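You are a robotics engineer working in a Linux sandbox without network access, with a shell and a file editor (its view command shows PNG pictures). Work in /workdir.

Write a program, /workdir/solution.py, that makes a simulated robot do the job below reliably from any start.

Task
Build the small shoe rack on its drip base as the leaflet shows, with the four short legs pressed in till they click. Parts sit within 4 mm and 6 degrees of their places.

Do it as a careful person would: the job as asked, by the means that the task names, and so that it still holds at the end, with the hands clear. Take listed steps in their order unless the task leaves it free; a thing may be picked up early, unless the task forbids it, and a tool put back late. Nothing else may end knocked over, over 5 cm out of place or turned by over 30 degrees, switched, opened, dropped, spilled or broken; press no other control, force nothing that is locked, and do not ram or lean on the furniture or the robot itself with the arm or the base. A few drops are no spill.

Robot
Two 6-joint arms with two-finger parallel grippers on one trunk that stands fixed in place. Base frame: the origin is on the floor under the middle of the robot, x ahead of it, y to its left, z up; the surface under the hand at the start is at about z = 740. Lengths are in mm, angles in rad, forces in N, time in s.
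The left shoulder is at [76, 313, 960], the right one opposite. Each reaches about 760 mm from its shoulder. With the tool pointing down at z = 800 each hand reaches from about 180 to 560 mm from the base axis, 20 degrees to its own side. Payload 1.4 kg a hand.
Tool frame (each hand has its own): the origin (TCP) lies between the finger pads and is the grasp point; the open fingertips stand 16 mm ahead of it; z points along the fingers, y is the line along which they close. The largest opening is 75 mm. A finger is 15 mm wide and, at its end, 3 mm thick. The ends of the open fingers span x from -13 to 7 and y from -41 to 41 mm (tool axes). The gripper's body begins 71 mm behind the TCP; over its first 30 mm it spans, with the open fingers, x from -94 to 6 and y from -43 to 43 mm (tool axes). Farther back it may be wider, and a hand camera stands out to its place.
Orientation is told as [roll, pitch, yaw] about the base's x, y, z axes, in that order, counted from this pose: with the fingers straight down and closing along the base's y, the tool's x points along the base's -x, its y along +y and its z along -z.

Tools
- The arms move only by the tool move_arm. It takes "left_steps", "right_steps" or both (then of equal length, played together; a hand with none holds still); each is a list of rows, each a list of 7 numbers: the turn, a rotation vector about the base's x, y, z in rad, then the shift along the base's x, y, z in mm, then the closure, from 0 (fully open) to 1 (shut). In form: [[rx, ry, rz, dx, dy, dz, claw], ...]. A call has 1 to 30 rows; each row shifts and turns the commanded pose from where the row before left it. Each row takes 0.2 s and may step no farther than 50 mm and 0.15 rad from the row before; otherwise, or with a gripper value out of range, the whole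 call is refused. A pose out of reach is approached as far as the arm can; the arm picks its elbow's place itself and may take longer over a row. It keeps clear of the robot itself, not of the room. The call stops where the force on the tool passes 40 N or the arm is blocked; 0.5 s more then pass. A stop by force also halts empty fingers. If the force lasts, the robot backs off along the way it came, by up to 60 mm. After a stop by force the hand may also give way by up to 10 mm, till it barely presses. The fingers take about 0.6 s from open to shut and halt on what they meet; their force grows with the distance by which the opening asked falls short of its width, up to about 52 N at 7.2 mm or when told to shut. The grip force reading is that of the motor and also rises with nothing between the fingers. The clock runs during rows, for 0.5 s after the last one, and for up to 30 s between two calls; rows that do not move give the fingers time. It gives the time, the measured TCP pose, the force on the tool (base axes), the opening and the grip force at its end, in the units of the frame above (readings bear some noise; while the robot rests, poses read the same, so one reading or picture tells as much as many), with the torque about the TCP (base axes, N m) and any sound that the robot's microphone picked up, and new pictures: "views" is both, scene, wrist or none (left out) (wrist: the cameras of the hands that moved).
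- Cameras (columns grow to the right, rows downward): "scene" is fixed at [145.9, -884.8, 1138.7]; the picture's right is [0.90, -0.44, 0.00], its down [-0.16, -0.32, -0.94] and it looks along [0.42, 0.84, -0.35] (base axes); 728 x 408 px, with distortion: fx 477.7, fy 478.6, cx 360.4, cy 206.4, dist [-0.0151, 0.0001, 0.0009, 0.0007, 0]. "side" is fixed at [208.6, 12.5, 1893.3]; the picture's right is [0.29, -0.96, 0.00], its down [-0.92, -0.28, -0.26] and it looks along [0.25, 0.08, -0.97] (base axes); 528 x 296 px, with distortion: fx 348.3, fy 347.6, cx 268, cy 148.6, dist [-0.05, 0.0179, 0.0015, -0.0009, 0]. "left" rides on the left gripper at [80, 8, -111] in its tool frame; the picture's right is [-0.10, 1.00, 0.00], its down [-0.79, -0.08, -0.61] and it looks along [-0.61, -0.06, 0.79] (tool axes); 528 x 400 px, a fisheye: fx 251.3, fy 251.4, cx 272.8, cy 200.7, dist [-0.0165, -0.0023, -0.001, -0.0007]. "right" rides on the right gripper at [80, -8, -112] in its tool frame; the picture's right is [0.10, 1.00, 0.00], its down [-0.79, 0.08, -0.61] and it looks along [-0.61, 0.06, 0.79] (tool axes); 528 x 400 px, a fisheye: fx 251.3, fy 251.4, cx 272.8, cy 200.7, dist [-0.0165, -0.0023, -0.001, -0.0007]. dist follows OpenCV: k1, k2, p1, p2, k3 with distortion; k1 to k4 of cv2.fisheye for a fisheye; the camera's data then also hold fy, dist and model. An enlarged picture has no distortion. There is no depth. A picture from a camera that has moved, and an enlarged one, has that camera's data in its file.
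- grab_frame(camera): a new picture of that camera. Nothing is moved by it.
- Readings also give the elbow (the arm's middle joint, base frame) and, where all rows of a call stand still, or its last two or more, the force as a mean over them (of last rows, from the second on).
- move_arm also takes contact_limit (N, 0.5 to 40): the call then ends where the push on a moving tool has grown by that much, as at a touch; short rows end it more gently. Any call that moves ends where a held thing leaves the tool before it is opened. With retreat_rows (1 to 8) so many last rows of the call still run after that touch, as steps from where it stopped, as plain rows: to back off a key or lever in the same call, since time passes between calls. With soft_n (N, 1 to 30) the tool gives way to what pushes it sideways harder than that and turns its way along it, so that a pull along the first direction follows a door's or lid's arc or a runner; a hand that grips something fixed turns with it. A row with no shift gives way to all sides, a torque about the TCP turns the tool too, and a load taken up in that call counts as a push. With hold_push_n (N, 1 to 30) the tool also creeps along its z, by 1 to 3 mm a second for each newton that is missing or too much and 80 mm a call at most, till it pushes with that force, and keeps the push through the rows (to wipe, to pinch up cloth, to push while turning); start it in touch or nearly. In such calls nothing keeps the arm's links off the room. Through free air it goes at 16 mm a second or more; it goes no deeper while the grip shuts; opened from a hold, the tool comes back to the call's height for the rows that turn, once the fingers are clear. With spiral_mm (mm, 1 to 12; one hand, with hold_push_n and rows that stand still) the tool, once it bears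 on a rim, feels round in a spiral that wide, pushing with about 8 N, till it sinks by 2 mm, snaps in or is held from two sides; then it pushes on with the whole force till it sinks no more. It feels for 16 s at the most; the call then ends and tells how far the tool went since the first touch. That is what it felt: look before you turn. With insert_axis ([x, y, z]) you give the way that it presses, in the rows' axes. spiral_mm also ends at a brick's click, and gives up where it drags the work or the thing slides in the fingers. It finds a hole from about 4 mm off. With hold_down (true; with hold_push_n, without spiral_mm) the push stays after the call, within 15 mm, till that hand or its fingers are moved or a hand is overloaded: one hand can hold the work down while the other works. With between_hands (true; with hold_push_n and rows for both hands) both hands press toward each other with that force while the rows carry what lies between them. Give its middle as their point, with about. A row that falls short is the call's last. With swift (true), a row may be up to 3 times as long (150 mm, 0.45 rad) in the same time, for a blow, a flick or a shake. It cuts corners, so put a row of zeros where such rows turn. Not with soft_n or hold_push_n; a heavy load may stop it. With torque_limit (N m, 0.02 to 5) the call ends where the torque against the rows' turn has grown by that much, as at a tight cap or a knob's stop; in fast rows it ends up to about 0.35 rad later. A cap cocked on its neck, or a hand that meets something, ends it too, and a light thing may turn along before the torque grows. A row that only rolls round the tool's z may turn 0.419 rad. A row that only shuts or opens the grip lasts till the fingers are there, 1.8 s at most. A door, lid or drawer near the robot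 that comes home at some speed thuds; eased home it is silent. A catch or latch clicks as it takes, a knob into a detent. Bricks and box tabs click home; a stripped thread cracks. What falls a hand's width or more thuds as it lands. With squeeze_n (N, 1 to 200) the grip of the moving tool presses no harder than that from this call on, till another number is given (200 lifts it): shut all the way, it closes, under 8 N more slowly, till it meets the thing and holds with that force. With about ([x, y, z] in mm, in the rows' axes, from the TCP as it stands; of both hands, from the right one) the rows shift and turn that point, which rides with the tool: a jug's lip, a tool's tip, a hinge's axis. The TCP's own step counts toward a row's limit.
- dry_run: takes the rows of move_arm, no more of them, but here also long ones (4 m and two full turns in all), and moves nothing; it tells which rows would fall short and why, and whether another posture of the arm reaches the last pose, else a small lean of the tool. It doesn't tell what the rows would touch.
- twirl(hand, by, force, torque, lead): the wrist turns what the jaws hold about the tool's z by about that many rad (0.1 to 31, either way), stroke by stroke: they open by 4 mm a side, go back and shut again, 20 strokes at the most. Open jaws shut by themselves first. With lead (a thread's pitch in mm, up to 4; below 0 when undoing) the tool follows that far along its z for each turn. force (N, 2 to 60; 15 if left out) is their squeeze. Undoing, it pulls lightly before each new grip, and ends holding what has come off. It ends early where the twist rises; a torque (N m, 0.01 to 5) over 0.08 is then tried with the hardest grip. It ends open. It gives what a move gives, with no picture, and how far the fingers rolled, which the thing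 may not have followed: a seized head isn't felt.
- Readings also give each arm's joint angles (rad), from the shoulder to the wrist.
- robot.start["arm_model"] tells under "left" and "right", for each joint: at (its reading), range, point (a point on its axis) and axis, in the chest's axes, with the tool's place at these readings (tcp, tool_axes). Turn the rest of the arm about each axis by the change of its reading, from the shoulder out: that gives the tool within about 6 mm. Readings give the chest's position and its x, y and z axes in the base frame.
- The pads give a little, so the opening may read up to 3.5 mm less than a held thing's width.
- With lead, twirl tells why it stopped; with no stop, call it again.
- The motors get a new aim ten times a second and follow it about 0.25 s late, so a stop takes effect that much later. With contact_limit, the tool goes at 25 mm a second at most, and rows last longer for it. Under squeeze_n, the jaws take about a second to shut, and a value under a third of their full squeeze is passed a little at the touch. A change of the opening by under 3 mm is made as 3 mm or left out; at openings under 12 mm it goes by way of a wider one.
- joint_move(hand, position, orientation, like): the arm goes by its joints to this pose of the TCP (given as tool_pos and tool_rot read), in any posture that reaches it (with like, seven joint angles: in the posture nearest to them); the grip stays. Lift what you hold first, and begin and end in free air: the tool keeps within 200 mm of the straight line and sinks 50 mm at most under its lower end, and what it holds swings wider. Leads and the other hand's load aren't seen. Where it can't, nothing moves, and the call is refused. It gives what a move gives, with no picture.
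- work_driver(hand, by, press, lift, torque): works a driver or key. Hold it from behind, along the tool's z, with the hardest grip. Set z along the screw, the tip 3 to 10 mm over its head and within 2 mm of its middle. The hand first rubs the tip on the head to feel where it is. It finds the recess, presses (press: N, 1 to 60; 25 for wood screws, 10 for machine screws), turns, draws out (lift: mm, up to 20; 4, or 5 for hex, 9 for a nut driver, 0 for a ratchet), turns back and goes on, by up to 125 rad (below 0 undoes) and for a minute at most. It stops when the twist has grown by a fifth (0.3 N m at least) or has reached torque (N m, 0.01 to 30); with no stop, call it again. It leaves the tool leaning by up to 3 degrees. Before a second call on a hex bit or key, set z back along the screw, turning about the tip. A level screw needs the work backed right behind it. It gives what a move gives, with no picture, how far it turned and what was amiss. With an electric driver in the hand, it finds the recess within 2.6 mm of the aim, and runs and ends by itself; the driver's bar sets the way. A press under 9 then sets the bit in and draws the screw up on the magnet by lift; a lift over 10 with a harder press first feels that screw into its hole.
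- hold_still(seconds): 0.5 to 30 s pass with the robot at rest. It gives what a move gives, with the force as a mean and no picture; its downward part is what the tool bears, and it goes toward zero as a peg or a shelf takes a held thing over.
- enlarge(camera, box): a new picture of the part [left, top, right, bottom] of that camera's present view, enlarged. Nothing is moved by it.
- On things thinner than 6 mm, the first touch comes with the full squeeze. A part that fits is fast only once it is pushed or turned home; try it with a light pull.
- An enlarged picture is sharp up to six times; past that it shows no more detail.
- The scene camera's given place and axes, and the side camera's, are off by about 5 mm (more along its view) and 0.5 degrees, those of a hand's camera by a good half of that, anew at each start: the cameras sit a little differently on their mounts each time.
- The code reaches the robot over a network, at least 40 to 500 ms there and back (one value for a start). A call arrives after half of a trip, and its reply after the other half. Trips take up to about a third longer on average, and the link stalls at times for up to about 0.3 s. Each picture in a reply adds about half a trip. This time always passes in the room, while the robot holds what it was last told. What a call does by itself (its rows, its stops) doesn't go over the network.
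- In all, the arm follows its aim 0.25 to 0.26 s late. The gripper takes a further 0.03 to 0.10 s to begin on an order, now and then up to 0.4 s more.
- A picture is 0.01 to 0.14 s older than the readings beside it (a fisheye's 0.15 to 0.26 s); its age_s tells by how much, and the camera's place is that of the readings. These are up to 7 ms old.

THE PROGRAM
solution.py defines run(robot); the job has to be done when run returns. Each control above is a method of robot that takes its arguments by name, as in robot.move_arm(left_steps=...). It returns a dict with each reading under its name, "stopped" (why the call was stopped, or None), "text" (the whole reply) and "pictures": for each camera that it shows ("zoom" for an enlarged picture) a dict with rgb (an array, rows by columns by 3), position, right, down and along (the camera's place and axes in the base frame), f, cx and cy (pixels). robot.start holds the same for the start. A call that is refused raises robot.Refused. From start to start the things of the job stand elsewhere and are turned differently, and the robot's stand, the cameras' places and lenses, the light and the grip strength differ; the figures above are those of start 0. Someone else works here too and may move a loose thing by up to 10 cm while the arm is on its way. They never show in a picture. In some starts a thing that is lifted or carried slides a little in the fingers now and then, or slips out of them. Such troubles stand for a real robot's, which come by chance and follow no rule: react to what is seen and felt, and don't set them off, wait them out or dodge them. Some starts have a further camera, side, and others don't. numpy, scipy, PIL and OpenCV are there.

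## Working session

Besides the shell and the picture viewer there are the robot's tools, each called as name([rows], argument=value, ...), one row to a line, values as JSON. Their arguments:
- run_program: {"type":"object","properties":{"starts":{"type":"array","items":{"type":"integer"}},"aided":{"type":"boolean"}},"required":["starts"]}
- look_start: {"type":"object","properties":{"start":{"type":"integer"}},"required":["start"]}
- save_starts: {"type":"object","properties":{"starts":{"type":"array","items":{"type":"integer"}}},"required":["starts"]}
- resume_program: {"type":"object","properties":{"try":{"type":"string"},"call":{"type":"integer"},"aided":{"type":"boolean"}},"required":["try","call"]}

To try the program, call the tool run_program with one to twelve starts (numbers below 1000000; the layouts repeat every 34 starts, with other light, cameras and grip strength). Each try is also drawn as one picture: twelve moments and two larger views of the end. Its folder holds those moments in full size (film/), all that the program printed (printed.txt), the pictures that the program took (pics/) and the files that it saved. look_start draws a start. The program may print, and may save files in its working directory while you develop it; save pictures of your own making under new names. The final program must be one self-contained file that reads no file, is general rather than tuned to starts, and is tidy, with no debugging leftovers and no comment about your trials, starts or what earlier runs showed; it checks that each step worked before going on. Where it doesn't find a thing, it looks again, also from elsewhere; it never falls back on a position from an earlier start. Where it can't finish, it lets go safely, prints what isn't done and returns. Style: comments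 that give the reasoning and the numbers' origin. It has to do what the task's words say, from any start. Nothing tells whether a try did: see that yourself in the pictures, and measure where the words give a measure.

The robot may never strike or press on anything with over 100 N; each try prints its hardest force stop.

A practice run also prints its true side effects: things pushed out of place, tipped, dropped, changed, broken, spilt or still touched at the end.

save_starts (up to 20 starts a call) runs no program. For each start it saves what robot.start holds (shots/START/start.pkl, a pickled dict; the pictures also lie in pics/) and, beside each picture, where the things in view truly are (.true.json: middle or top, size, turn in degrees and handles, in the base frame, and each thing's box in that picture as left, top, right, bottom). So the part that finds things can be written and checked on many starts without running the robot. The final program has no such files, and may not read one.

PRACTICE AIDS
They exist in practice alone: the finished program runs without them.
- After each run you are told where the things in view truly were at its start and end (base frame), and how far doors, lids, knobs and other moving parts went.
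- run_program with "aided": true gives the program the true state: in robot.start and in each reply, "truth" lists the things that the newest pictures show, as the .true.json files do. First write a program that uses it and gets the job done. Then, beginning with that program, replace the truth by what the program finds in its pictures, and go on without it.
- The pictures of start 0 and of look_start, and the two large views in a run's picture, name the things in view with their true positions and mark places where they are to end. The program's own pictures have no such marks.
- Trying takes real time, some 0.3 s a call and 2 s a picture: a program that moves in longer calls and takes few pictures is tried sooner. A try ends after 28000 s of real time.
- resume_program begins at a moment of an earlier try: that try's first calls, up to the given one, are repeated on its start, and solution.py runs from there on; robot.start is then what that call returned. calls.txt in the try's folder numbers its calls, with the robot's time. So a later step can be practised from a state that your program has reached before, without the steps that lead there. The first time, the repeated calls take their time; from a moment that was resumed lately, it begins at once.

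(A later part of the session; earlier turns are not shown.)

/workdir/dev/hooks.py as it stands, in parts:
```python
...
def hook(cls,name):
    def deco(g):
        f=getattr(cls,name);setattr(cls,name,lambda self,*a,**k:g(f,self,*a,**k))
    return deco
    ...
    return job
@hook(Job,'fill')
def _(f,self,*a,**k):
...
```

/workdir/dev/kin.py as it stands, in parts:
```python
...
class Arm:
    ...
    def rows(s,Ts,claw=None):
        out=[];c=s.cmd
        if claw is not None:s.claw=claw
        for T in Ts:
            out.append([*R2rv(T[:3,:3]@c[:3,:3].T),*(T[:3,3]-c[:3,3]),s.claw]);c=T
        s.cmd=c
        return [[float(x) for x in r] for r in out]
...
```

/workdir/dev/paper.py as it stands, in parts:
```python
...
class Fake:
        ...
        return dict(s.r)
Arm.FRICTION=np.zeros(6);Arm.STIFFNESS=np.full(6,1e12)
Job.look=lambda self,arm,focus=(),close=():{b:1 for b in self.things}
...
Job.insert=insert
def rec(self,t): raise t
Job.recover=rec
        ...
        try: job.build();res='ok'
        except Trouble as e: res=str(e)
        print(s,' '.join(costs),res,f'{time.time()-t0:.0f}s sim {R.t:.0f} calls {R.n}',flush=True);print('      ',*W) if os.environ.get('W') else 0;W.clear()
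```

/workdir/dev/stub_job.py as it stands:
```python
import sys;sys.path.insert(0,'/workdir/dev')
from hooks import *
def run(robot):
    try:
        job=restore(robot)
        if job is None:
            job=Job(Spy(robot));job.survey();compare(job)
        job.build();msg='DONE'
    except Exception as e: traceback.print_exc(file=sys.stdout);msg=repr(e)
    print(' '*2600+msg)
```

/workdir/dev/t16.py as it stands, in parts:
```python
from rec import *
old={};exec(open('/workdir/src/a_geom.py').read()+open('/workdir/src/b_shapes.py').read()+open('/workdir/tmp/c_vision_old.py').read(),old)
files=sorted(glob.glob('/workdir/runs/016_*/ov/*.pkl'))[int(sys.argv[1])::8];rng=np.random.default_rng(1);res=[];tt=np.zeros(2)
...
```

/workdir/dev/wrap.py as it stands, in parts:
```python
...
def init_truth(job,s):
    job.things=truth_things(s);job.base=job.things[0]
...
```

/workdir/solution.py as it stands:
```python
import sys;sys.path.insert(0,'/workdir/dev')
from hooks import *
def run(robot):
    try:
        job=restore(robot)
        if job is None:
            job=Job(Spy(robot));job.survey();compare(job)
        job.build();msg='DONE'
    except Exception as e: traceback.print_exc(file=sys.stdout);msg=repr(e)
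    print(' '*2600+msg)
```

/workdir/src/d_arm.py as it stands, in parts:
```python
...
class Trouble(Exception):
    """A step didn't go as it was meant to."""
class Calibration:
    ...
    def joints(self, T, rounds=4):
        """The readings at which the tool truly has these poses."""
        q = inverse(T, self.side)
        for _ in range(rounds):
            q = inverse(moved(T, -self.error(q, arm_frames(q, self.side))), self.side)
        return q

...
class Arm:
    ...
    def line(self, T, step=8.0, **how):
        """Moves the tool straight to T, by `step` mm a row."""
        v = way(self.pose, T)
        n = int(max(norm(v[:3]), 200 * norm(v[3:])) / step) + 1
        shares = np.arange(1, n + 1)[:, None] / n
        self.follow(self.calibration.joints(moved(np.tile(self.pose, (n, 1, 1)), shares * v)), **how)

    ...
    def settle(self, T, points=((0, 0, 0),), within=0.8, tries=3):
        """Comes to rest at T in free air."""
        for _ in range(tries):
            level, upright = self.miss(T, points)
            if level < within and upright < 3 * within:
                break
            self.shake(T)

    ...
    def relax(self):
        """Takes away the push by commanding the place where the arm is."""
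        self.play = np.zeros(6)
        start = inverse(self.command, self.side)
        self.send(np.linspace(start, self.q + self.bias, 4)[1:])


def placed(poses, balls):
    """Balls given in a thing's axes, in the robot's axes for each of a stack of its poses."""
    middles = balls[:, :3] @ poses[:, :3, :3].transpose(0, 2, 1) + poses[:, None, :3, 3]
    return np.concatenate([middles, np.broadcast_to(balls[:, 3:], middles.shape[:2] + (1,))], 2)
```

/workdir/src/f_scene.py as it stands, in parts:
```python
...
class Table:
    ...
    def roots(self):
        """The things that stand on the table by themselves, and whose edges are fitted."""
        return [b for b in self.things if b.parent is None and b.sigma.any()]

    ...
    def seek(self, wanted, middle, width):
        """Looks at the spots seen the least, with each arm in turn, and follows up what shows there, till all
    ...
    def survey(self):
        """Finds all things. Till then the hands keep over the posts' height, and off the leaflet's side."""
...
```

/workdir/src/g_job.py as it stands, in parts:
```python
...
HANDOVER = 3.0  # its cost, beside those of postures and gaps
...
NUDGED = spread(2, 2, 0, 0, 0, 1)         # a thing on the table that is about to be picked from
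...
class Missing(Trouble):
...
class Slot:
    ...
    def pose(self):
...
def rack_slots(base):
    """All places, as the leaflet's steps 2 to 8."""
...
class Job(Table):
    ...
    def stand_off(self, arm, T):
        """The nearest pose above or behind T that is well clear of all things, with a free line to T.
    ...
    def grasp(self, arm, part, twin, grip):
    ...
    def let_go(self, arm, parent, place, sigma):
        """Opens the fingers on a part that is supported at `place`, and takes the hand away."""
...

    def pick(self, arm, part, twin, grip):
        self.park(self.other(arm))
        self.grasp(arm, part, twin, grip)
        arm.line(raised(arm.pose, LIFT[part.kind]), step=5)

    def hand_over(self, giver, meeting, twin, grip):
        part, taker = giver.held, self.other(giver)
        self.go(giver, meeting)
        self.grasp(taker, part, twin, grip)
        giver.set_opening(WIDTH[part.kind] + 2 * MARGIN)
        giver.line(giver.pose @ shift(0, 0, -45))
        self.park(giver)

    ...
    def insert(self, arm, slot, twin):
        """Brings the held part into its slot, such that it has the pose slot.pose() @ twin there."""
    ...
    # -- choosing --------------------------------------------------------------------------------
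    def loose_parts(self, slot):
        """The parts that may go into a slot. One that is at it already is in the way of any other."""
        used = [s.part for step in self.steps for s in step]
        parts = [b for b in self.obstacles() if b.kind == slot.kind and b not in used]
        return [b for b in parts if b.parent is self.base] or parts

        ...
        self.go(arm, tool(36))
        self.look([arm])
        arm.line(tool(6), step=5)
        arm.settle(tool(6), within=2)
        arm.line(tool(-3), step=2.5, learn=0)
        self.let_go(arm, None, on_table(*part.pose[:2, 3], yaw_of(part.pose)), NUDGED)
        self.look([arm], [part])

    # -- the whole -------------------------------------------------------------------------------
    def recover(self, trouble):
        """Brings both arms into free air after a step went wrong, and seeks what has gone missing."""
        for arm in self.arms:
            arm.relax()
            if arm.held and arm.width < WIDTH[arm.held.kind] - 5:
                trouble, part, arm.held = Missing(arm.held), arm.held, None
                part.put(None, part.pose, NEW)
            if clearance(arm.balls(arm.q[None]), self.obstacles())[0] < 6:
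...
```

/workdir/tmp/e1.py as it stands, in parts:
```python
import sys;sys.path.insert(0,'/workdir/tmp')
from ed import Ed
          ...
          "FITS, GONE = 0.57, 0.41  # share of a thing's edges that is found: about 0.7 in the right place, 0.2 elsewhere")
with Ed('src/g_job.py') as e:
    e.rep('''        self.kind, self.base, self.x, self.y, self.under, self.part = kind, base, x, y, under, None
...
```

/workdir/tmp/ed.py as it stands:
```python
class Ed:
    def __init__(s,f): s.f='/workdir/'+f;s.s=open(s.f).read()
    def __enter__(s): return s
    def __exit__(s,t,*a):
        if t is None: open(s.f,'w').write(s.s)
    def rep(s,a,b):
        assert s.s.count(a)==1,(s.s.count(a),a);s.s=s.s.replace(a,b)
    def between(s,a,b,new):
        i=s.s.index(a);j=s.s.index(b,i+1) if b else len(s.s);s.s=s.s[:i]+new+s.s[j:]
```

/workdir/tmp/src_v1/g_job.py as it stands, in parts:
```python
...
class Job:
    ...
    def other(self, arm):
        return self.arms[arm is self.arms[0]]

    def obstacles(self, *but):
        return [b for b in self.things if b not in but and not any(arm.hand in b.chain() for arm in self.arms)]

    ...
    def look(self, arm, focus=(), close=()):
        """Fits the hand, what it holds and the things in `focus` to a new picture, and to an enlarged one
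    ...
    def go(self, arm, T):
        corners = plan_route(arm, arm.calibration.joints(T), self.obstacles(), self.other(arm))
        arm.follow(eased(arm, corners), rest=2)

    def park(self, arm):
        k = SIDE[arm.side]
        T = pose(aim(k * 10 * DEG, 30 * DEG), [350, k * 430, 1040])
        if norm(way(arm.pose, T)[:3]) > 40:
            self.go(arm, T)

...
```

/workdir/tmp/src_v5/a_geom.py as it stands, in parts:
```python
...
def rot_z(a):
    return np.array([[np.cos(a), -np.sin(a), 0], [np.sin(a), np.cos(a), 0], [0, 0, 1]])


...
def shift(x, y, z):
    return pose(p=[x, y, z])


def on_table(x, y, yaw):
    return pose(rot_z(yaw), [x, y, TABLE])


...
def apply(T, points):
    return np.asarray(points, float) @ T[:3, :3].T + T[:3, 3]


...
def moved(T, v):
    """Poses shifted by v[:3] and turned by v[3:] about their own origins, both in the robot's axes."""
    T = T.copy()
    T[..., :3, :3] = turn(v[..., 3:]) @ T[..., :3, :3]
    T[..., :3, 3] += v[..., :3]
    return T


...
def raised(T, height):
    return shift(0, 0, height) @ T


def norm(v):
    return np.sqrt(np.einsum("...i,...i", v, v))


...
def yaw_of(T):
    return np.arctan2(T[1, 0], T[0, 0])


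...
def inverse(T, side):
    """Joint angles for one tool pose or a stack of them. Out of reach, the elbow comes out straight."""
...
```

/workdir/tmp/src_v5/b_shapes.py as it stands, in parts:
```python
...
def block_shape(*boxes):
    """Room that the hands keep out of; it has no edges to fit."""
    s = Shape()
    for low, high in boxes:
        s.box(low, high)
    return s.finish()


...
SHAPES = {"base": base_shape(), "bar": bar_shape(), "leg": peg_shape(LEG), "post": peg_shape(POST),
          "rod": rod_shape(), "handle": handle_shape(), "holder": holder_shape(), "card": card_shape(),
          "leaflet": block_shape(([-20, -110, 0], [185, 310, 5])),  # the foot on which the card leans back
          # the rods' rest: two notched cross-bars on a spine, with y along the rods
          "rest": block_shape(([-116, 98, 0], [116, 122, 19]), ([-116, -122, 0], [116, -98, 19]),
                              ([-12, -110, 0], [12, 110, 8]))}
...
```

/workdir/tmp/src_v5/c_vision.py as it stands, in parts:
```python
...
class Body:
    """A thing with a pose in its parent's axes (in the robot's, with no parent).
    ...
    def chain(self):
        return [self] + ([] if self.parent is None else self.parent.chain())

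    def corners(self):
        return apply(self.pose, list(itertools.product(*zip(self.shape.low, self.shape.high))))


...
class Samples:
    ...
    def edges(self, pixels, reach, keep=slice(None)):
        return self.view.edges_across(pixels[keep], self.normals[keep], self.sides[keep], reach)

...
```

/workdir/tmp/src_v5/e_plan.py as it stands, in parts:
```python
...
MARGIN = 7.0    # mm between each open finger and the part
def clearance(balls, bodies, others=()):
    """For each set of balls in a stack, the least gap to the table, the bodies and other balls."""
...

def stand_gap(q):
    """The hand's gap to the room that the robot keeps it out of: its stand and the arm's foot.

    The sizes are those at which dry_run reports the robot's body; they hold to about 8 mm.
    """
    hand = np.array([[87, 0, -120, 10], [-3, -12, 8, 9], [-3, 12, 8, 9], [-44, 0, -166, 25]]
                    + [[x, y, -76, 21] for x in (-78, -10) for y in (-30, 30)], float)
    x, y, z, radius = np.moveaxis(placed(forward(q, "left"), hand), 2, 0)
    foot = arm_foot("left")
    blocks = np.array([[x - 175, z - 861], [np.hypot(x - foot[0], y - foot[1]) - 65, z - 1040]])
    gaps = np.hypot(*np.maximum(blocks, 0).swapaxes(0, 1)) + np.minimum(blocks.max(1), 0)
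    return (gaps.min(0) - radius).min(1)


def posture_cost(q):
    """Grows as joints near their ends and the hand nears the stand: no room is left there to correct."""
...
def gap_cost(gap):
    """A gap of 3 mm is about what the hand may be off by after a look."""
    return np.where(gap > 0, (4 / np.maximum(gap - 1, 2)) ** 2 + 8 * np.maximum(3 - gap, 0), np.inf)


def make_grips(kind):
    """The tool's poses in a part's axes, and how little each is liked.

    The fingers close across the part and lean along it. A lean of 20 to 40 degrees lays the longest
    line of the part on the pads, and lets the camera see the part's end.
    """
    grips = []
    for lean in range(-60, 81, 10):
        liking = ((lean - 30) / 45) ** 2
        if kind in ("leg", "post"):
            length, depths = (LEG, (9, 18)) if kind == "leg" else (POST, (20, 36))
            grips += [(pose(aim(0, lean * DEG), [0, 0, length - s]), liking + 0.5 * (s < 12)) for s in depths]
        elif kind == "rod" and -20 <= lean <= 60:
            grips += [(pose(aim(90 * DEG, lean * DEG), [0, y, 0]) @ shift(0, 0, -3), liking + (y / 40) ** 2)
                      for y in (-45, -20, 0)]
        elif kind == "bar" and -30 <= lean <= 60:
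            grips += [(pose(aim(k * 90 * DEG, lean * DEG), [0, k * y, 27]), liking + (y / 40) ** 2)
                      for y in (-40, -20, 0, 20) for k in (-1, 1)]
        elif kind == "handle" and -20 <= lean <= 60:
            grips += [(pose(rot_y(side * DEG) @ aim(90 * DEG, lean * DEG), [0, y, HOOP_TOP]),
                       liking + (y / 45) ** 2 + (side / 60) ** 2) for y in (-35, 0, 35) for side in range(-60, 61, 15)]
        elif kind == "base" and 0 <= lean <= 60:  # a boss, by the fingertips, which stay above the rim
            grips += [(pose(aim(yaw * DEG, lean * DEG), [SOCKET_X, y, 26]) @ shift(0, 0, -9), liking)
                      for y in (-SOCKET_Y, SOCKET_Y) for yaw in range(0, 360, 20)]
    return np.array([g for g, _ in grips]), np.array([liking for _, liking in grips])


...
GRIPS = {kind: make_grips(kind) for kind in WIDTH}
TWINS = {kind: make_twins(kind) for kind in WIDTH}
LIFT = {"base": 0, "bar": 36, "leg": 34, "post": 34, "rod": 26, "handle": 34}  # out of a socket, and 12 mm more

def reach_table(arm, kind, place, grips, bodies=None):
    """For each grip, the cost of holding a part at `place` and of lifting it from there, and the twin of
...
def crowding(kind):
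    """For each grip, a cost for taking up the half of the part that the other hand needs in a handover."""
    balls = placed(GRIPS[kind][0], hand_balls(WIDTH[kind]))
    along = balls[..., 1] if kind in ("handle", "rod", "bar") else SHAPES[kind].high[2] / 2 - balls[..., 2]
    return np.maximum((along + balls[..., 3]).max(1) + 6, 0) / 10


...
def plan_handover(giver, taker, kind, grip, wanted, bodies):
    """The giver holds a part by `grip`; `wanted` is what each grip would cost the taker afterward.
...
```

```bash
cd /workdir; export OMP_NUM_THREADS=1 OPENBLAS_NUM_THREADS=1; cat > tmp/e2.py <<'EOF'
import sys;sys.path.insert(0,'/workdir/tmp')
from ed import Ed
with Ed('src/g_job.py') as e:
    e.between('''    def pick(self, arm, part, twin, grip):''','''    def hand_over''','''    def pick(self, arm, part, k):
        """Lifts a part by its grip number k, unless the hand has it already."""
        if arm.held is not part:
            grip = GRIPS[part.kind][0][k]
            twin = inv(part.pose) @ reach_table(arm, part.kind, part.pose, grip[None], self.obstacles())[1][0]
            self.tried.append((arm, part, grip))
            self.park(self.other(arm))
            self.grasp(arm, part, twin, grip)
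            arm.line(raised(arm.pose, LIFT[part.kind]), step=5)
            self.tried.pop()

''')
    e.between('''    def loose_parts(self, slot):''','''    # -- the whole ---''','''    def pick_costs(self, parts):
        """For each arm and part, what each grip costs. A part in a hand is the only choice, as it is held.
        A pick that went wrong makes that part dearer, and more so the like grips of the same hand."""
        costs = {}
        for arm in self.arms:
            if arm.held:
                same = abs(GRIPS[arm.held.kind][0] - inv(arm.held.rel)).max((1, 2)) < 1e-3
                return {(arm, arm.held): np.where(same, 0, np.inf)}
        for arm, part in itertools.product(self.arms, parts):
            grips = GRIPS[part.kind][0]
            costs[arm, part] = reach_table(arm, part.kind, part.pose, grips, self.obstacles())[0] + sum(
                1.5 + 3 * (a is arm) * (grips[:, :3, 2] @ grip[:3, 2] > 0.96) for a, p, grip in self.tried if p is part)
        return costs

    def fetch(self, slot):
        """Gets a part into a hand that can bring it to the slot, in the easiest way. Returns that arm."""
        kind, (grips, liking), bodies = slot.kind, GRIPS[slot.kind], self.obstacles()
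        used = [s.part for step in self.steps for s in step]
        parts = [b for b in bodies if b.kind == kind and b not in used]
        astray = [b for b in parts if b.parent is self.base]  # one that sits badly is in the way of any other
        here = self.pick_costs(astray or parts)
        there = {arm: reach_table(arm, kind, slot.pose(), grips, [b for b in bodies if b not in astray])[0] + liking
                 for arm in self.arms}
        plans = [(cost[k] + there[arm][k], arm, part, k, None) for (arm, part), cost in here.items()
                 for k in [np.argmin(cost + there[arm])]]
        if min(p[0] for p in plans) > 6 and kind != "bar":
            firsts, dislike = {}, liking + crowding(kind)
            for cost, arm, part, k in sorted(((c, arm, part, k) for (arm, part), cost in here.items()
                                              for k, c in enumerate(cost) if c < np.inf), key=lambda p: p[0] + dislike[p[3]]):
                firsts.setdefault((arm, k), (cost + liking[k] + HANDOVER, part))
            for (arm, k), (cost, part) in list(firsts.items())[:8]:
                more, *handover = plan_handover(arm, self.other(arm), kind, grips[k], there[self.other(arm)], bodies)
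                plans.append((cost + more, arm, part, k, handover))
        cost, arm, part, k, handover = min(plans, key=lambda p: p[0])
        if (cost > 9 if kind == "bar" else cost == np.inf) and self.restage(here, there, cost - 2):
            return self.fetch(slot)
        self.note(kind, cost, arm.side, grips[k], tuple(handover) if handover else None)
        if cost == np.inf:
            raise Trouble(f"no hand can bring a {kind} to its place")
        self.pick(arm, part, k)
        if handover:
            self.hand_over(arm, *handover)
        return self.other(arm) if handover else arm

    def fill(self, slot):
        arm = self.fetch(slot)
        (cost,), (place,) = reach_table(arm, slot.kind, slot.pose(), inv(arm.held.rel)[None], self.obstacles())
        if cost == np.inf:
            raise Trouble(f"the {slot.kind} can't be brought to its place as it is held")
        self.insert(arm, slot, inv(slot.pose()) @ place)

    def note(self, *a):
        pass

    # -- making room -----------------------------------------------------------------------------
    def free_spots(self, part, keep_clear):
        """Places on the table, well clear of all else, where a part may be stood."""
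        front = min(b.corners()[:, 0].min() for b in self.roots()) + 4  # the table is known to reach this far
        spots = np.array([raised(on_table(x, y, yaw * DEG), -part.shape.low[2]) for x in np.arange(front, 620, 25)
                          for y in range(-425, 426, 25) for yaw in range(0, 360, 15)])
        spots = spots[placed(spots, part.shape.balls)[:, :, 0].min(1) >= front]
        others = [b for b in self.obstacles(part) if b.parent is None] + list(keep_clear)
        return spots[side_gap(spots, part.shape.balls[::2], others) > 18]

    def restage(self, here, there=None, limit=np.inf, keep_clear=()):
        """Stands one of the parts in `here` somewhere else on the table, such that taking it from there to a
        place whose grips cost `there` costs less than the limit. Tells whether that could be done."""
        results = []
        for part in {part for _, part in here}:
            kind, (grips, liking) = part.kind, GRIPS[part.kind]
            spots, bodies = self.free_spots(part, keep_clear), self.obstacles(part)
            before = {arm: cost + liking for (arm, p), cost in here.items() if p is part}
            after = there or {arm: liking for arm in self.arms}

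            def rough(costs):
                tools = TWINS[kind][0] @ grips
                return np.min([(posture_cost(inverse(spots[:, None] @ tools[best], arm.side)) + cost[best]).min(1)
                               for arm, cost in costs.items() for best in [np.argsort(cost)[:24:2]]], 0)

            total = rough(before) + rough(after)
            for spot in spots[[k for k in np.argsort(total)[:240:12] if total[k] < np.inf]]:
                at = {arm: reach_table(arm, kind, spot, grips, bodies) for arm in self.arms}
                onward = min((at[arm][0] + after[arm]).min() for arm in self.arms)
                results += [(cost[k] + at[arm][0][k] + onward, arm, part, k, spot, at[arm][1][k]) for arm, cost in before.items()
                            for k in [np.argmin(cost + at[arm][0])] if onward < limit]
        cost, arm, part, k, spot, place = min(results, key=lambda r: r[0], default=(np.inf,) * 6)
        if cost < np.inf:
            self.note("restage " + part.kind, cost, arm.side, GRIPS[part.kind][0][k], spot)
            self.pick(arm, part, k)
            self.stand(arm, spot, inv(spot) @ place)
        return cost < np.inf

    def stand(self, arm, spot, twin):
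        part = arm.held

        def tool(height):
            return raised(spot, height) @ twin @ inv(arm.grip.rel @ part.rel)

        self.go(arm, tool(36))
        self.look([arm])
        arm.line(tool(8), step=5)
        arm.settle(tool(8), within=2)
        arm.line(tool(-3), step=2.5, learn=0)
        now = part.pose @ inv(twin)
        self.let_go(arm, None, pose(rot_z(yaw_of(now)), [*now[:2, 3], spot[2, 3]]), NUDGED)
        self.look([arm], [part])

''')
    e.rep('''                tools = TWINS[kind][0] @ grips
                return np.min([(posture_cost(inverse(spots[:, None] @ tools[best], arm.side))''','''                return np.min([(posture_cost(inverse(spots[:, None] @ grips[best], arm.side))''')
with Ed('src/e_plan.py') as e:
    e.rep('''def stand_gap(q):''','''def side_gap(poses, balls, bodies):
    """For a thing of balls at each of these poses, its least gap to the bodies as seen from above."""
    balls = placed(poses, balls)
    balls[..., 2] = TABLE + 500
    return clearance(balls, [Body("", block_shape(([*b.shape.low[:2], 0], [*b.shape.high[:2], 1000])), None, b.pose) for b in bodies])


def stand_gap(q):''')
EOF
python3 tmp/e2.py; cat > dev/t40.py <<'EOF'
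from paper import *
def costs(job,T):
    base=Body("base",None,None,T);out={}
    for step in rack_slots(base):
        for s in step:
            g,l=GRIPS[s.kind];c=min((reach_table(a,s.kind,s.pose(),g)[0]+l).min() for a in job.arms)
            out[s.kind[0]+str(int(s.z-TABLE))]=max(out.get(s.kind[0]+str(int(s.z-TABLE)),0),c)
    return out
job=Job(Fake(0))
for s in range(34):
    init_truth(job,s);t0=time.time();c=costs(job,job.base.pose)
    P=apply(job.base.pose,[[x,y,0] for x in(-155,155) for y in(-70,70)])
    print(s,job.base.pose[:2,3].round(),f'{yaw_of(job.base.pose)/DEG:.0f}',f"R {cdist(P[:,:2],[[60,300],[60,-300]]).min(1).max():.0f}",*[f'{k}:{v:.1f}' for k,v in c.items()],f'{time.time()-t0:.1f}s')
EOF
python3 dev/t40.py; cat tmp/bench.out
```

```text
0 [527.  20.] -86 R 573 l8:0.1 b48:0.1 r77:0.1 p72:0.1 b182:0.1 r211:0.1 h206:0.1 0.3s
1 [512.  48.] -90 R 557 l8:0.1 b48:0.1 r77:0.1 p72:0.1 b182:0.1 r211:0.1 h206:0.2 0.2s
2 [ 465. -115.] -88 R 536 l8:0.1 b48:0.1 r77:0.1 p72:0.1 b182:0.1 r211:0.1 h206:0.2 0.3s
3 [700. -23.] -81 R 746 l8:1.5 b48:0.5 r77:0.3 p72:1.4 b182:0.7 r211:0.3 h206:1.2 0.2s
4 [501. -18.] -88 R 532 l8:0.1 b48:0.1 r77:0.1 p72:0.1 b182:0.1 r211:0.1 h206:0.1 0.2s
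5 [517. -72.] -88 R 564 l8:0.1 b48:0.1 r77:0.1 p72:0.1 b182:0.1 r211:0.1 h206:0.2 0.2s
6 [573. -33.] 104 R 633 l8:0.2 b48:0.1 r77:0.1 p72:0.3 b182:0.2 r211:0.1 h206:0.3 0.2s
7 [626.  29.] 84 R 664 l8:0.3 b48:0.1 r77:0.2 p72:0.5 b182:0.3 r211:0.2 h206:0.4 0.3s
8 [437.  27.] 90 R 479 l8:0.1 b48:0.1 r77:0.1 p72:0.1 b182:0.1 r211:0.1 h206:0.1 0.2s
9 [584.  23.] -91 R 614 l8:0.1 b48:0.1 r77:0.1 p72:0.3 b182:0.1 r211:0.1 h206:0.2 0.2s
10 [532. -26.] -96 R 586 l8:0.1 b48:0.1 r77:0.1 p72:0.1 b182:0.1 r211:0.1 h206:0.2 0.2s
11 [495. -71.] -85 R 534 l8:0.1 b48:0.1 r77:0.1 p72:0.1 b182:0.1 r211:0.1 h206:0.2 0.2s
12 [578.  80.] -83 R 650 l8:0.3 b48:0.1 r77:0.1 p72:0.4 b182:0.3 r211:0.1 h206:0.3 0.2s
13 [574. -21.] 87 R 616 l8:0.1 b48:0.1 r77:0.1 p72:0.3 b182:0.1 r211:0.1 h206:0.2 0.2s
14 [617. -41.] -76 R 674 l8:0.4 b48:0.1 r77:0.2 p72:0.5 b182:0.3 r211:0.2 h206:0.5 0.2s
15 [510. -65.] -87 R 552 l8:0.1 b48:0.1 r77:0.1 p72:0.1 b182:0.1 r211:0.1 h206:0.2 0.2s
16 [605. -75.] -91 R 656 l8:0.3 b48:0.1 r77:0.2 p72:0.5 b182:0.3 r211:0.2 h206:0.4 0.2s
17 [557.  33.] -90 R 594 l8:0.1 b48:0.1 r77:0.1 p72:0.2 b182:0.1 r211:0.1 h206:0.2 0.2s
18 [474.  41.] -89 R 521 l8:0.1 b48:0.1 r77:0.1 p72:0.1 b182:0.1 r211:0.1 h206:0.1 0.3s
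19 [469.  23.] -78 R 543 l8:0.1 b48:0.1 r77:0.1 p72:0.1 b182:0.1 r211:0.1 h206:0.1 0.2s
20 [ 595. -110.] -85 R 642 l8:0.3 b48:0.2 r77:0.2 p72:0.3 b182:0.4 r211:0.2 h206:0.4 0.3s
21 [598. -31.] 87 R 642 l8:0.3 b48:0.1 r77:0.1 p72:0.3 b182:0.2 r211:0.1 h206:0.3 0.2s
22 [585. -55.] -105 R 671 l8:0.4 b48:0.1 r77:0.1 p72:0.5 b182:0.3 r211:0.1 h206:0.4 0.2s
23 [644. -70.] 89 R 691 l8:0.5 b48:0.3 r77:0.2 p72:0.7 b182:0.5 r211:0.2 h206:0.6 0.2s
24 [510. -61.] -88 R 553 l8:0.1 b48:0.1 r77:0.1 p72:0.1 b182:0.1 r211:0.1 h206:0.2 0.2s
25 [441. -11.] -94 R 489 l8:0.1 b48:0.1 r77:0.1 p72:0.1 b182:0.1 r211:0.1 h206:0.1 0.2s
26 [533.  91.] -92 R 586 l8:0.1 b48:0.1 r77:0.1 p72:0.1 b182:0.2 r211:0.1 h206:0.2 0.2s
27 [531. -33.] -89 R 567 l8:0.1 b48:0.1 r77:0.1 p72:0.1 b182:0.1 r211:0.1 h206:0.2 0.2s
28 [551.  80.] -91 R 601 l8:0.1 b48:0.1 r77:0.1 p72:0.2 b182:0.2 r211:0.1 h206:0.2 0.3s
29 [437.   9.] -90 R 473 l8:0.1 b48:0.1 r77:0.1 p72:0.1 b182:0.1 r211:0.1 h206:0.1 0.3s
30 [622. 137.] 90 R 692 l8:0.6 b48:0.3 r77:0.2 p72:0.7 b182:0.6 r211:0.2 h206:0.6 0.2s
31 [607. -27.] 179 R 750 l8:1.7 b48:inf r77:0.1 p72:1.5 b182:inf r211:0.2 h206:inf 0.2s
32 [ 579. -122.] 165 R 717 l8:0.9 b48:inf r77:0.1 p72:0.9 b182:inf r211:0.1 h206:1.2 0.2s
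33 [485.  34.] -85 R 541 l8:0.1 b48:0.1 r77:0.1 p72:0.1 b182:0.1 r211:0.1 h206:0.1 0.2s
```

```bash
cd /workdir; export OMP_NUM_THREADS=1 OPENBLAS_NUM_THREADS=1; cat > tmp/e3.py <<'EOF'
import sys;sys.path.insert(0,'/workdir/tmp')
from ed import Ed
with Ed('src/e_plan.py') as e:
    e.rep('''[SOCKET_X, y, 26]) @ shift(0, 0, -9), liking)
                      for y in (-SOCKET_Y, SOCKET_Y) for yaw in range(0, 360, 20)]''','''[x, y, 26]) @ shift(0, 0, -9), liking)
                      for x in (-SOCKET_X, SOCKET_X) for y in (-SOCKET_Y, SOCKET_Y) for yaw in range(0, 360, 20)]''')
    e.rep('''kind == "base" and 0 <= lean <= 60''','''kind == "base" and 0 <= lean <= 50''')
    e.rep('''LIFT = {"base": 0, "bar"''','''LIFT = {"bar"''')
with Ed('src/g_job.py') as e:
    e.between('''    # -- the whole ---''',None,'''    def within_reach(self, T, limit):
        """Whether each slot could be reached at a cost under the limit, were the base at T."""
        slots = sorted(sum(rack_slots(Body("base", rel=T)), []), key=lambda s: (s.kind != "bar", -s.pose()[0, 3]))
        return all(any((reach_table(arm, s.kind, s.pose(), GRIPS[s.kind][0])[0] + GRIPS[s.kind][1]).min() < limit
                       for arm in self.arms) for s in slots)

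    def plan_drag(self, path, bodies):
        """The cost, arm and grip for sliding the base through these poses."""
        (grips, liking), plans = GRIPS["base"], [(np.inf, None, None)]
        for arm in self.arms:
            q = arm.calibration.joints(path[:, None] @ grips, 2)
            cost = posture_cost(q).mean(0) + liking
            for k in np.argsort(cost)[:20]:
                balls = arm.balls(q[:, k], WIDTH["base"] + 2 * MARGIN)
                gap = min(clearance(balls, bodies).min() - 4, clearance(balls[:1], [self.base])[0])
                plans.append((cost[k] + gap_cost(gap), arm, grips[k]))
        return min(plans, key=lambda p: p[0])

    def bring_near(self):
        """Slides the empty base, as little as will do, to where all its slots are within easy reach.
        A bar that is in the way is stood aside instead; the next call then goes on."""
        base, shares = self.base, np.linspace(0, 1, 9)
        moves = np.array([[x, y, 0, 0, 0, yaw * DEG] for x in range(-200, 1, 20) for y in range(-100, 101, 25)
                          for yaw in range(-90, 91, 10)])
        paths = moved(np.tile(base.pose, (len(moves) * 9, 1, 1)), (moves[:, None] * shares[:, None]).reshape(-1, 6))
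        rim, blocked = base.shape.edges[::7, :4] * [1, 1, 1, 0], {}
        for body in self.obstacles(base):
            if body.parent is None:  # the fingers need 18 mm between the base and a bar
                gaps = side_gap(paths, rim, [body]).reshape(-1, 9)
                blocked[body] = (gaps < np.minimum(gaps[:, :1] - 2 + 20 * shares, 18)).any(1)
        effort = norm(moves[:, :2]) + 180 * abs(moves[:, 5]) + sum(
            np.where(rows, 150 if body.kind == "bar" else np.inf, 0) for body, rows in blocked.items())
        for k in np.argsort(effort)[:np.isfinite(effort).sum()]:
            path, bars = paths[9 * k:9 * k + 9], [body for body, rows in blocked.items() if rows[k]]
            if not self.within_reach(path[-1], 0.6):
                continue
            cost, arm, grip = self.plan_drag(path, self.obstacles(base, *bars))
            if cost < 5 and not bars:
                self.note("drag", cost, arm.side, grip, path[-1])
                self.park(self.other(arm))
                self.grasp(arm, base, np.eye(4), grip)
                for T in path[2::2]:
                    arm.line(T @ inv(arm.grip.rel @ base.rel), step=5)
                self.let_go(arm, None, on_table(*base.pose[:2, 3], yaw_of(base.pose)), NEW)
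                self.look([arm], [base])
                return True
            if cost < 5 and self.restage(self.pick_costs(bars), keep_clear=[Body("", base.shape, rel=T) for T in path]):
                return True
        return False

    # -- the whole -------------------------------------------------------------------------------
    def recover(self, trouble):
        """Brings both arms into free air after a step went wrong, and seeks what has gone missing."""
        for arm in self.arms:
            arm.relax()
            if arm.held is self.base:
                self.let_go(arm, None, on_table(*self.base.pose[:2, 3], yaw_of(self.base.pose)), NEW)
            if arm.held and arm.width < WIDTH[arm.held.kind] - 5:
                trouble, part, arm.held = Missing(arm.held), arm.held, None
                part.put(None, part.pose, NEW)
            if clearance(arm.balls(arm.q[None]), self.obstacles())[0] < 6:
                arm.line(raised(arm.pose, 30) if arm.held else self.stand_off(arm, arm.pose), step=5)
        if isinstance(trouble, Missing):
            root = trouble.body.chain()[-1]
            if root.kind in ("bar", "holder", "rest"):
                family, T = self.family(root), root.pose
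                self.things = [b for b in self.things if b not in family]
                self.seek([family], T[:2, 3], 80)

    def empty_slots(self):
        """In the leaflet's order; within a step, the far ones first, so that none is reached for over another."""
        return [slot for step in self.steps for slot in sorted(step, key=lambda s: -s.pose()[0, 3]) if slot.part is None]

    def next_step(self):
        bare = not any(slot.part for slot in self.steps[0])
        if not (bare and not self.within_reach(self.base.pose, 1.0) and self.bring_near()):
            self.fill(self.empty_slots()[0])

    def build(self):
        """Goes on till all slots are filled. After a step that went wrong it recovers and tries anew."""
        self.steps, trouble = self.steps or rack_slots(self.base), None
        while self.empty_slots():
            left, self.tried = len(self.empty_slots()), []
            for _ in range(12):
                try:
                    if trouble:
                        self.recover(trouble)
                    trouble = None
                    self.next_step()
                except Trouble as new:
                    print("TROUBLE", new)
                    trouble = new
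                if len(self.empty_slots()) < left:
                    break
            else:
                raise Trouble(str(trouble or "the base can't be brought near"))

    def finish(self):
        """Sets down what the hands still hold, and takes them out of the way."""
        for arm in self.arms:
            for _ in range(3):
                try:
                    self.recover(None)
                    if arm.held and not self.restage(self.pick_costs([])):
                        self.stand(arm, raised(arm.held.pose, TABLE - arm.held.corners()[:, 2].min()), np.eye(4))
                    self.park(arm)
                    break
                except Trouble as trouble:
                    print(f"While leaving: {trouble}.")


def run(robot):
    job = Job(robot)
    try:
        job.survey()
        job.build()
    except Trouble as trouble:
        left = [slot.kind for slot in job.empty_slots()] if job.steps else ["all parts"]
        print(f"The rack isn't finished: {trouble}. Still to be placed: {', '.join(left)}.")
    job.finish()
''')
with Ed('dev/paper.py') as e:
    e.rep("def rec(self,t): raise t","def rec(self,t): raise RuntimeError(str(t))")
    e.rep("except Trouble as e","except (Trouble,RuntimeError) as e")
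    e.rep("Arm.FRICTION=","Arm.SLACK=np.zeros(6);Arm.FRICTION=")
with Ed('dev/hooks.py') as e:
    e.rep("@hook(Job,'fill')","@hook(Job,'next_step')")
with Ed('dev/stub_job.py') as e:
    e.rep("job.build();msg","job.build();job.finish();msg")
EOF
python3 tmp/e3.py; for s in 31 32 3; do python3 dev/paper.py $s 2>&1 | tail -32 | cut -c1-150; done; cat tmp/bench.out
```

```text
Traceback (most recent call last):
  File "/workdir/dev/paper.py", line 34, in <module>
    try: job.build();res='ok'
         ~~~~~~~~~^^
  File "/workdir/src/g_job.py", line 455, in build
    self.next_step()
    ~~~~~~~~~~~~~~^^
  File "/workdir/src/g_job.py", line 442, in next_step
    if not (bare and not self.within_reach(self.base.pose, 1.0) and self.bring_near()):
                                                                    ~~~~~~~~~~~~~~~^^
  File "/workdir/src/g_job.py", line 403, in bring_near
    cost, arm, grip = self.plan_drag(path, self.obstacles(base, *bars))
                      ~~~~~~~~~~~~~~^^^^^^^^^^^^^^^^^^^^^^^^^^^^^^^^^^^
  File "/workdir/src/g_job.py", line 377, in plan_drag
    q = arm.calibration.joints(path[:, None] @ grips, 2)
  File "/workdir/src/d_arm.py", line 82, in joints
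    q = inverse(moved(T, -self.error(q, arm_frames(q, self.side))), self.side)
                ~~~~~^^^^^^^^^^^^^^^^^^^^^^^^^^^^^^^^^^^^^^^^^^^^^
  File "/workdir/src/a_geom.py", line 74, in moved
    T[..., :3, :3] = turn(v[..., 3:]) @ T[..., :3, :3]
                     ~~~~^^^^^^^^^^^^
  File "/workdir/src/a_geom.py", line 31, in turn
    return Rotation.from_rotvec(np.array(vector, float)).as_matrix()
           ~~~~~~~~~~~~~~~~~~~~^^^^^^^^^^^^^^^^^^^^^^^^^
  File "scipy/spatial/transform/_rotation.pyx", line 1280, in scipy.spatial.transform._rotation.Rotation.from_rotvec
ValueError: Expected `rot_vec` to have shape (3,) or (N, 3), got (9, 432, 3)
Traceback (most recent call last):
  File "/workdir/dev/paper.py", line 34, in <module>
    try: job.build();res='ok'
         ~~~~~~~~~^^
  File "/workdir/src/g_job.py", line 455, in build
    self.next_step()
    ~~~~~~~~~~~~~~^^
  File "/workdir/src/g_job.py", line 442, in next_step
    if not (bare and not self.within_reach(self.base.pose, 1.0) and self.bring_near()):
                                                                    ~~~~~~~~~~~~~~~^^
  File "/workdir/src/g_job.py", line 403, in bring_near
    cost, arm, grip = self.plan_drag(path, self.obstacles(base, *bars))
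                      ~~~~~~~~~~~~~~^^^^^^^^^^^^^^^^^^^^^^^^^^^^^^^^^^^
  File "/workdir/src/g_job.py", line 377, in plan_drag
    q = arm.calibration.joints(path[:, None] @ grips, 2)
  File "/workdir/src/d_arm.py", line 82, in joints
    q = inverse(moved(T, -self.error(q, arm_frames(q, self.side))), self.side)
                ~~~~~^^^^^^^^^^^^^^^^^^^^^^^^^^^^^^^^^^^^^^^^^^^^^
  File "/workdir/src/a_geom.py", line 74, in moved
    T[..., :3, :3] = turn(v[..., 3:]) @ T[..., :3, :3]
                     ~~~~^^^^^^^^^^^^
  File "/workdir/src/a_geom.py", line 31, in turn
    return Rotation.from_rotvec(np.array(vector, float)).as_matrix()
           ~~~~~~~~~~~~~~~~~~~~^^^^^^^^^^^^^^^^^^^^^^^^^
  File "scipy/spatial/transform/_rotation.pyx", line 1280, in scipy.spatial.transform._rotation.Rotation.from_rotvec
ValueError: Expected `rot_vec` to have shape (3,) or (N, 3), got (9, 432, 3)
Traceback (most recent call last):
  File "/workdir/dev/paper.py", line 34, in <module>
    try: job.build();res='ok'
         ~~~~~~~~~^^
  File "/workdir/src/g_job.py", line 455, in build
    self.next_step()
    ~~~~~~~~~~~~~~^^
  File "/workdir/src/g_job.py", line 442, in next_step
    if not (bare and not self.within_reach(self.base.pose, 1.0) and self.bring_near()):
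                                                                    ~~~~~~~~~~~~~~~^^
  File "/workdir/src/g_job.py", line 403, in bring_near
    cost, arm, grip = self.plan_drag(path, self.obstacles(base, *bars))
                      ~~~~~~~~~~~~~~^^^^^^^^^^^^^^^^^^^^^^^^^^^^^^^^^^^
  File "/workdir/src/g_job.py", line 377, in plan_drag
    q = arm.calibration.joints(path[:, None] @ grips, 2)
  File "/workdir/src/d_arm.py", line 82, in joints
    q = inverse(moved(T, -self.error(q, arm_frames(q, self.side))), self.side)
                ~~~~~^^^^^^^^^^^^^^^^^^^^^^^^^^^^^^^^^^^^^^^^^^^^^
  File "/workdir/src/a_geom.py", line 74, in moved
    T[..., :3, :3] = turn(v[..., 3:]) @ T[..., :3, :3]
                     ~~~~^^^^^^^^^^^^
  File "/workdir/src/a_geom.py", line 31, in turn
    return Rotation.from_rotvec(np.array(vector, float)).as_matrix()
           ~~~~~~~~~~~~~~~~~~~~^^^^^^^^^^^^^^^^^^^^^^^^^
  File "scipy/spatial/transform/_rotation.pyx", line 1280, in scipy.spatial.transform._rotation.Rotation.from_rotvec
ValueError: Expected `rot_vec` to have shape (3,) or (N, 3), got (9, 432, 3)
```

```bash
cd /workdir; export OMP_NUM_THREADS=1 OPENBLAS_NUM_THREADS=1; python3 - <<'EOF'
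import sys;sys.path.insert(0,'/workdir/tmp')
from ed import Ed
with Ed('src/g_job.py') as e:
    e.rep("q = arm.calibration.joints(path[:, None] @ grips, 2)","q = np.array([arm.calibration.joints(T @ grips, 2) for T in path])")
EOF
for s in 31 32 3; do python3 dev/paper.py $s 2>&1 | tail -32 | cut -c1-130 | grep -v -E "^== (leg|rod|post) cost [0-3]\."; done; cat tmp/bench.out
```

```text
== restage bar cost 1.2 right [ 0.  0. 27.] z[ 0.    0.5  -0.87] -> [ 615. -175.] -90
== restage bar cost 1.2 left [ 0.  0. 27.] z[ 0.    0.5  -0.87] -> [465. 175.] -105
== drag cost 0.8 right [157. -68.  34.] z[-0.26 -0.22 -0.94] -> [507. -27.] -141
== bar cost 1.0 left [ 0.  0. 27.] z[ 0.    0.64 -0.77] 
== bar cost 0.8 left [ 0.  0. 27.] z[ 0.   -0.5  -0.87] 
== restage bar cost 1.9 right [ 0.  0. 27.] z[ 0.    0.5  -0.87] -> [440. 125.] -75
== bar cost 1.4 left [ 0.  0. 27.] z[ 0.    0.77 -0.64] 
== restage bar cost 1.5 right [ 0.  0. 27.] z[ 0.    0.5  -0.87] -> [337. 125.] 0
== bar cost 1.0 left [ 0.  0. 27.] z[ 0.   -0.64 -0.77] 
== handle cost 3.2 left [ 0. 35. 67.] z[-0.13  0.87 -0.48] 
== handle cost 1.2 left [ 0.  0. 67.] z[ 0.    0.64 -0.77] 
31  ok 29s sim 941 calls 354
== restage bar cost 1.1 left [ 0.  0. 27.] z[ 0.    0.5  -0.87] -> [500. 150.] -105
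== drag cost 0.8 right [158.  73.  34.] z[-0.38 -0.32 -0.87] -> [539. -97.] 135
== bar cost 1.3 right [ 0.  0. 27.] z[ 0.   -0.64 -0.77] 
== bar cost 0.9 right [ 0.  0. 27.] z[ 0.    0.5  -0.87] 
== post cost 4.4 left [ 0.  0. 94.] z[ 0.64  0.   -0.77] HANDOVER [ 420.    0. 1060.] z[ 0.71 -0.71 -0.  ] [ 0.  0. 94.] z[ 0.64  
== restage bar cost 1.8 left [ 0.  0. 27.] z[ 0.   -0.34 -0.94] -> [383.  75.] 120
== bar cost 1.2 right [ 0.  0. 27.] z[ 0.   -0.77 -0.64] 
== restage bar cost 1.4 left [ 0.  0. 27.] z[ 0.    0.64 -0.77] -> [424. 125.] -75
== bar cost 0.9 right [ 0.  0. 27.] z[ 0.    0.5  -0.87] 
== handle cost 2.5 right [  0. -35.  67.] z[ 0.13  0.87 -0.48] 
== handle cost 4.0 left [ 0. 35. 67.] z[ 0.17  0.77 -0.62] 
32  ok 27s sim 953 calls 354
== restage bar cost 1.4 left [ 0.  0. 27.] z[ 0.    0.5  -0.87] -> [501. 425.] -75
== drag cost 0.8 left [-158.  -73.   34.] z[ 0.38  0.32 -0.87] -> [640. -48.] -81
== leg cost 5.6 left [ 0.  0. 51.] z[ 0.5   0.   -0.87] HANDOVER [ 420.    0. 1060.] z[ 0.71 -0.71 -0.  ] [ 0.  0. 51.] z[ 0.64  0
== bar cost 1.0 right [ 0.  0. 27.] z[ 0.   -0.64 -0.77] 
== bar cost 0.9 left [ 0.  0. 27.] z[ 0.    0.64 -0.77] 
== post cost 4.8 left [ 0.  0. 94.] z[ 0.64  0.   -0.77] HANDOVER [ 420.    0. 1060.] z[ 0.87 -0.5  -0.  ] [ 0.  0. 94.] z[ 0.87  
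== bar cost 1.5 right [ 0.  0. 27.] z[ 0.   -0.77 -0.64] 
== restage bar cost 1.8 right [ 0.  0. 27.] z[ 0.    0.64 -0.77] -> [ 476. -150.] -120
== bar cost 1.1 left [ 0.  0. 27.] z[ 0.    0.77 -0.64] 
== handle cost 5.8 left [  0. -35.  67.] z[ 0.    0.64 -0.77] HANDOVER [ 330.    0. 1060.] z[ 0.43 -0.75 -0.5 ] [  0. -35.  67.] z
== handle cost 2.4 left [ 0.  0. 67.] z[-0.13  0.87 -0.48] 
3  ok 29s sim 1003 calls 368
```

```bash
cd /workdir; export OMP_NUM_THREADS=1 OPENBLAS_NUM_THREADS=1; python3 - <<'EOF'
import sys;sys.path.insert(0,'/workdir/tmp')
from ed import Ed
with Ed('src/g_job.py') as e:
    e.rep('''            if cost < 5 and self.restage(self.pick_costs(bars), keep_clear=[Body("", base.shape, rel=T) for T in path]):
''','''            room = [Body("", base.shape, rel=T) for T in path] + [Body("", SHAPES["rack"], rel=path[-1])]
            if cost < 5 and self.restage(self.pick_costs(bars), keep_clear=room):
''')
    e.rep('''            spots, bodies = self.free_spots(part, keep_clear), self.obstacles(part)
''','''            bodies = self.obstacles(part) + list(keep_clear)
            spots = self.free_spots(part, bodies)
''')
    e.rep('''    def free_spots(self, part, keep_clear):
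        """Places on the table, well clear of all else, where a part may be stood."""''','''    def free_spots(self, part, bodies):
        """Places on the table, well clear of the bodies, where a part may be stood."""''')
    e.rep('''        others = [b for b in self.obstacles(part) if b.parent is None] + list(keep_clear)
        return spots[side_gap(spots, part.shape.balls[::2], others) > 18]''','''        return spots[side_gap(spots, part.shape.balls[::2], [b for b in bodies if b.parent is None]) > 18]''')
with Ed('src/b_shapes.py') as e:
    e.rep('''          "leaflet": block_shape''','''          "rack": block_shape(([-180, -95, 0], [180, 95, 280])),  # the room that it takes up in the end
          "leaflet": block_shape''')
EOF
cat tmp/new?.txt | wc -l; cat tmp/new?.txt | grep -c BAD; cat tmp/bench.out
```

```text
156
10
```

```bash
cd /workdir; while pgrep -f bench.py >/dev/null; do sleep 5; done; cat tmp/bench.out; cp dev/stub_job.py solution.py
```

```text
241
1 28 r rest rod  3.0	1 54 lr post post held 6.1	1 63 rl bar bar held 3.9
15 23 rl bar  5.8	15 28 rl bar bar held 9.2	15 29 rl bar bar held 5.1
25 51 rl bar bar held 3.5	25 52 rl rod  4.6	25 55 rl rod  4.6
25 56 r rest rod  4.7	25 74 r  held 3.1	25 75 r bar  6.8
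7 12 r hand held 5.6	7 32 r rest rod  3.2	7 39 lr bar held 3.1
7 58 rl bar  4.0	7 59 r rest rod  4.1	7 60 rl bar bar held 3.2
7 64 rl bar bar held 5.5		
```

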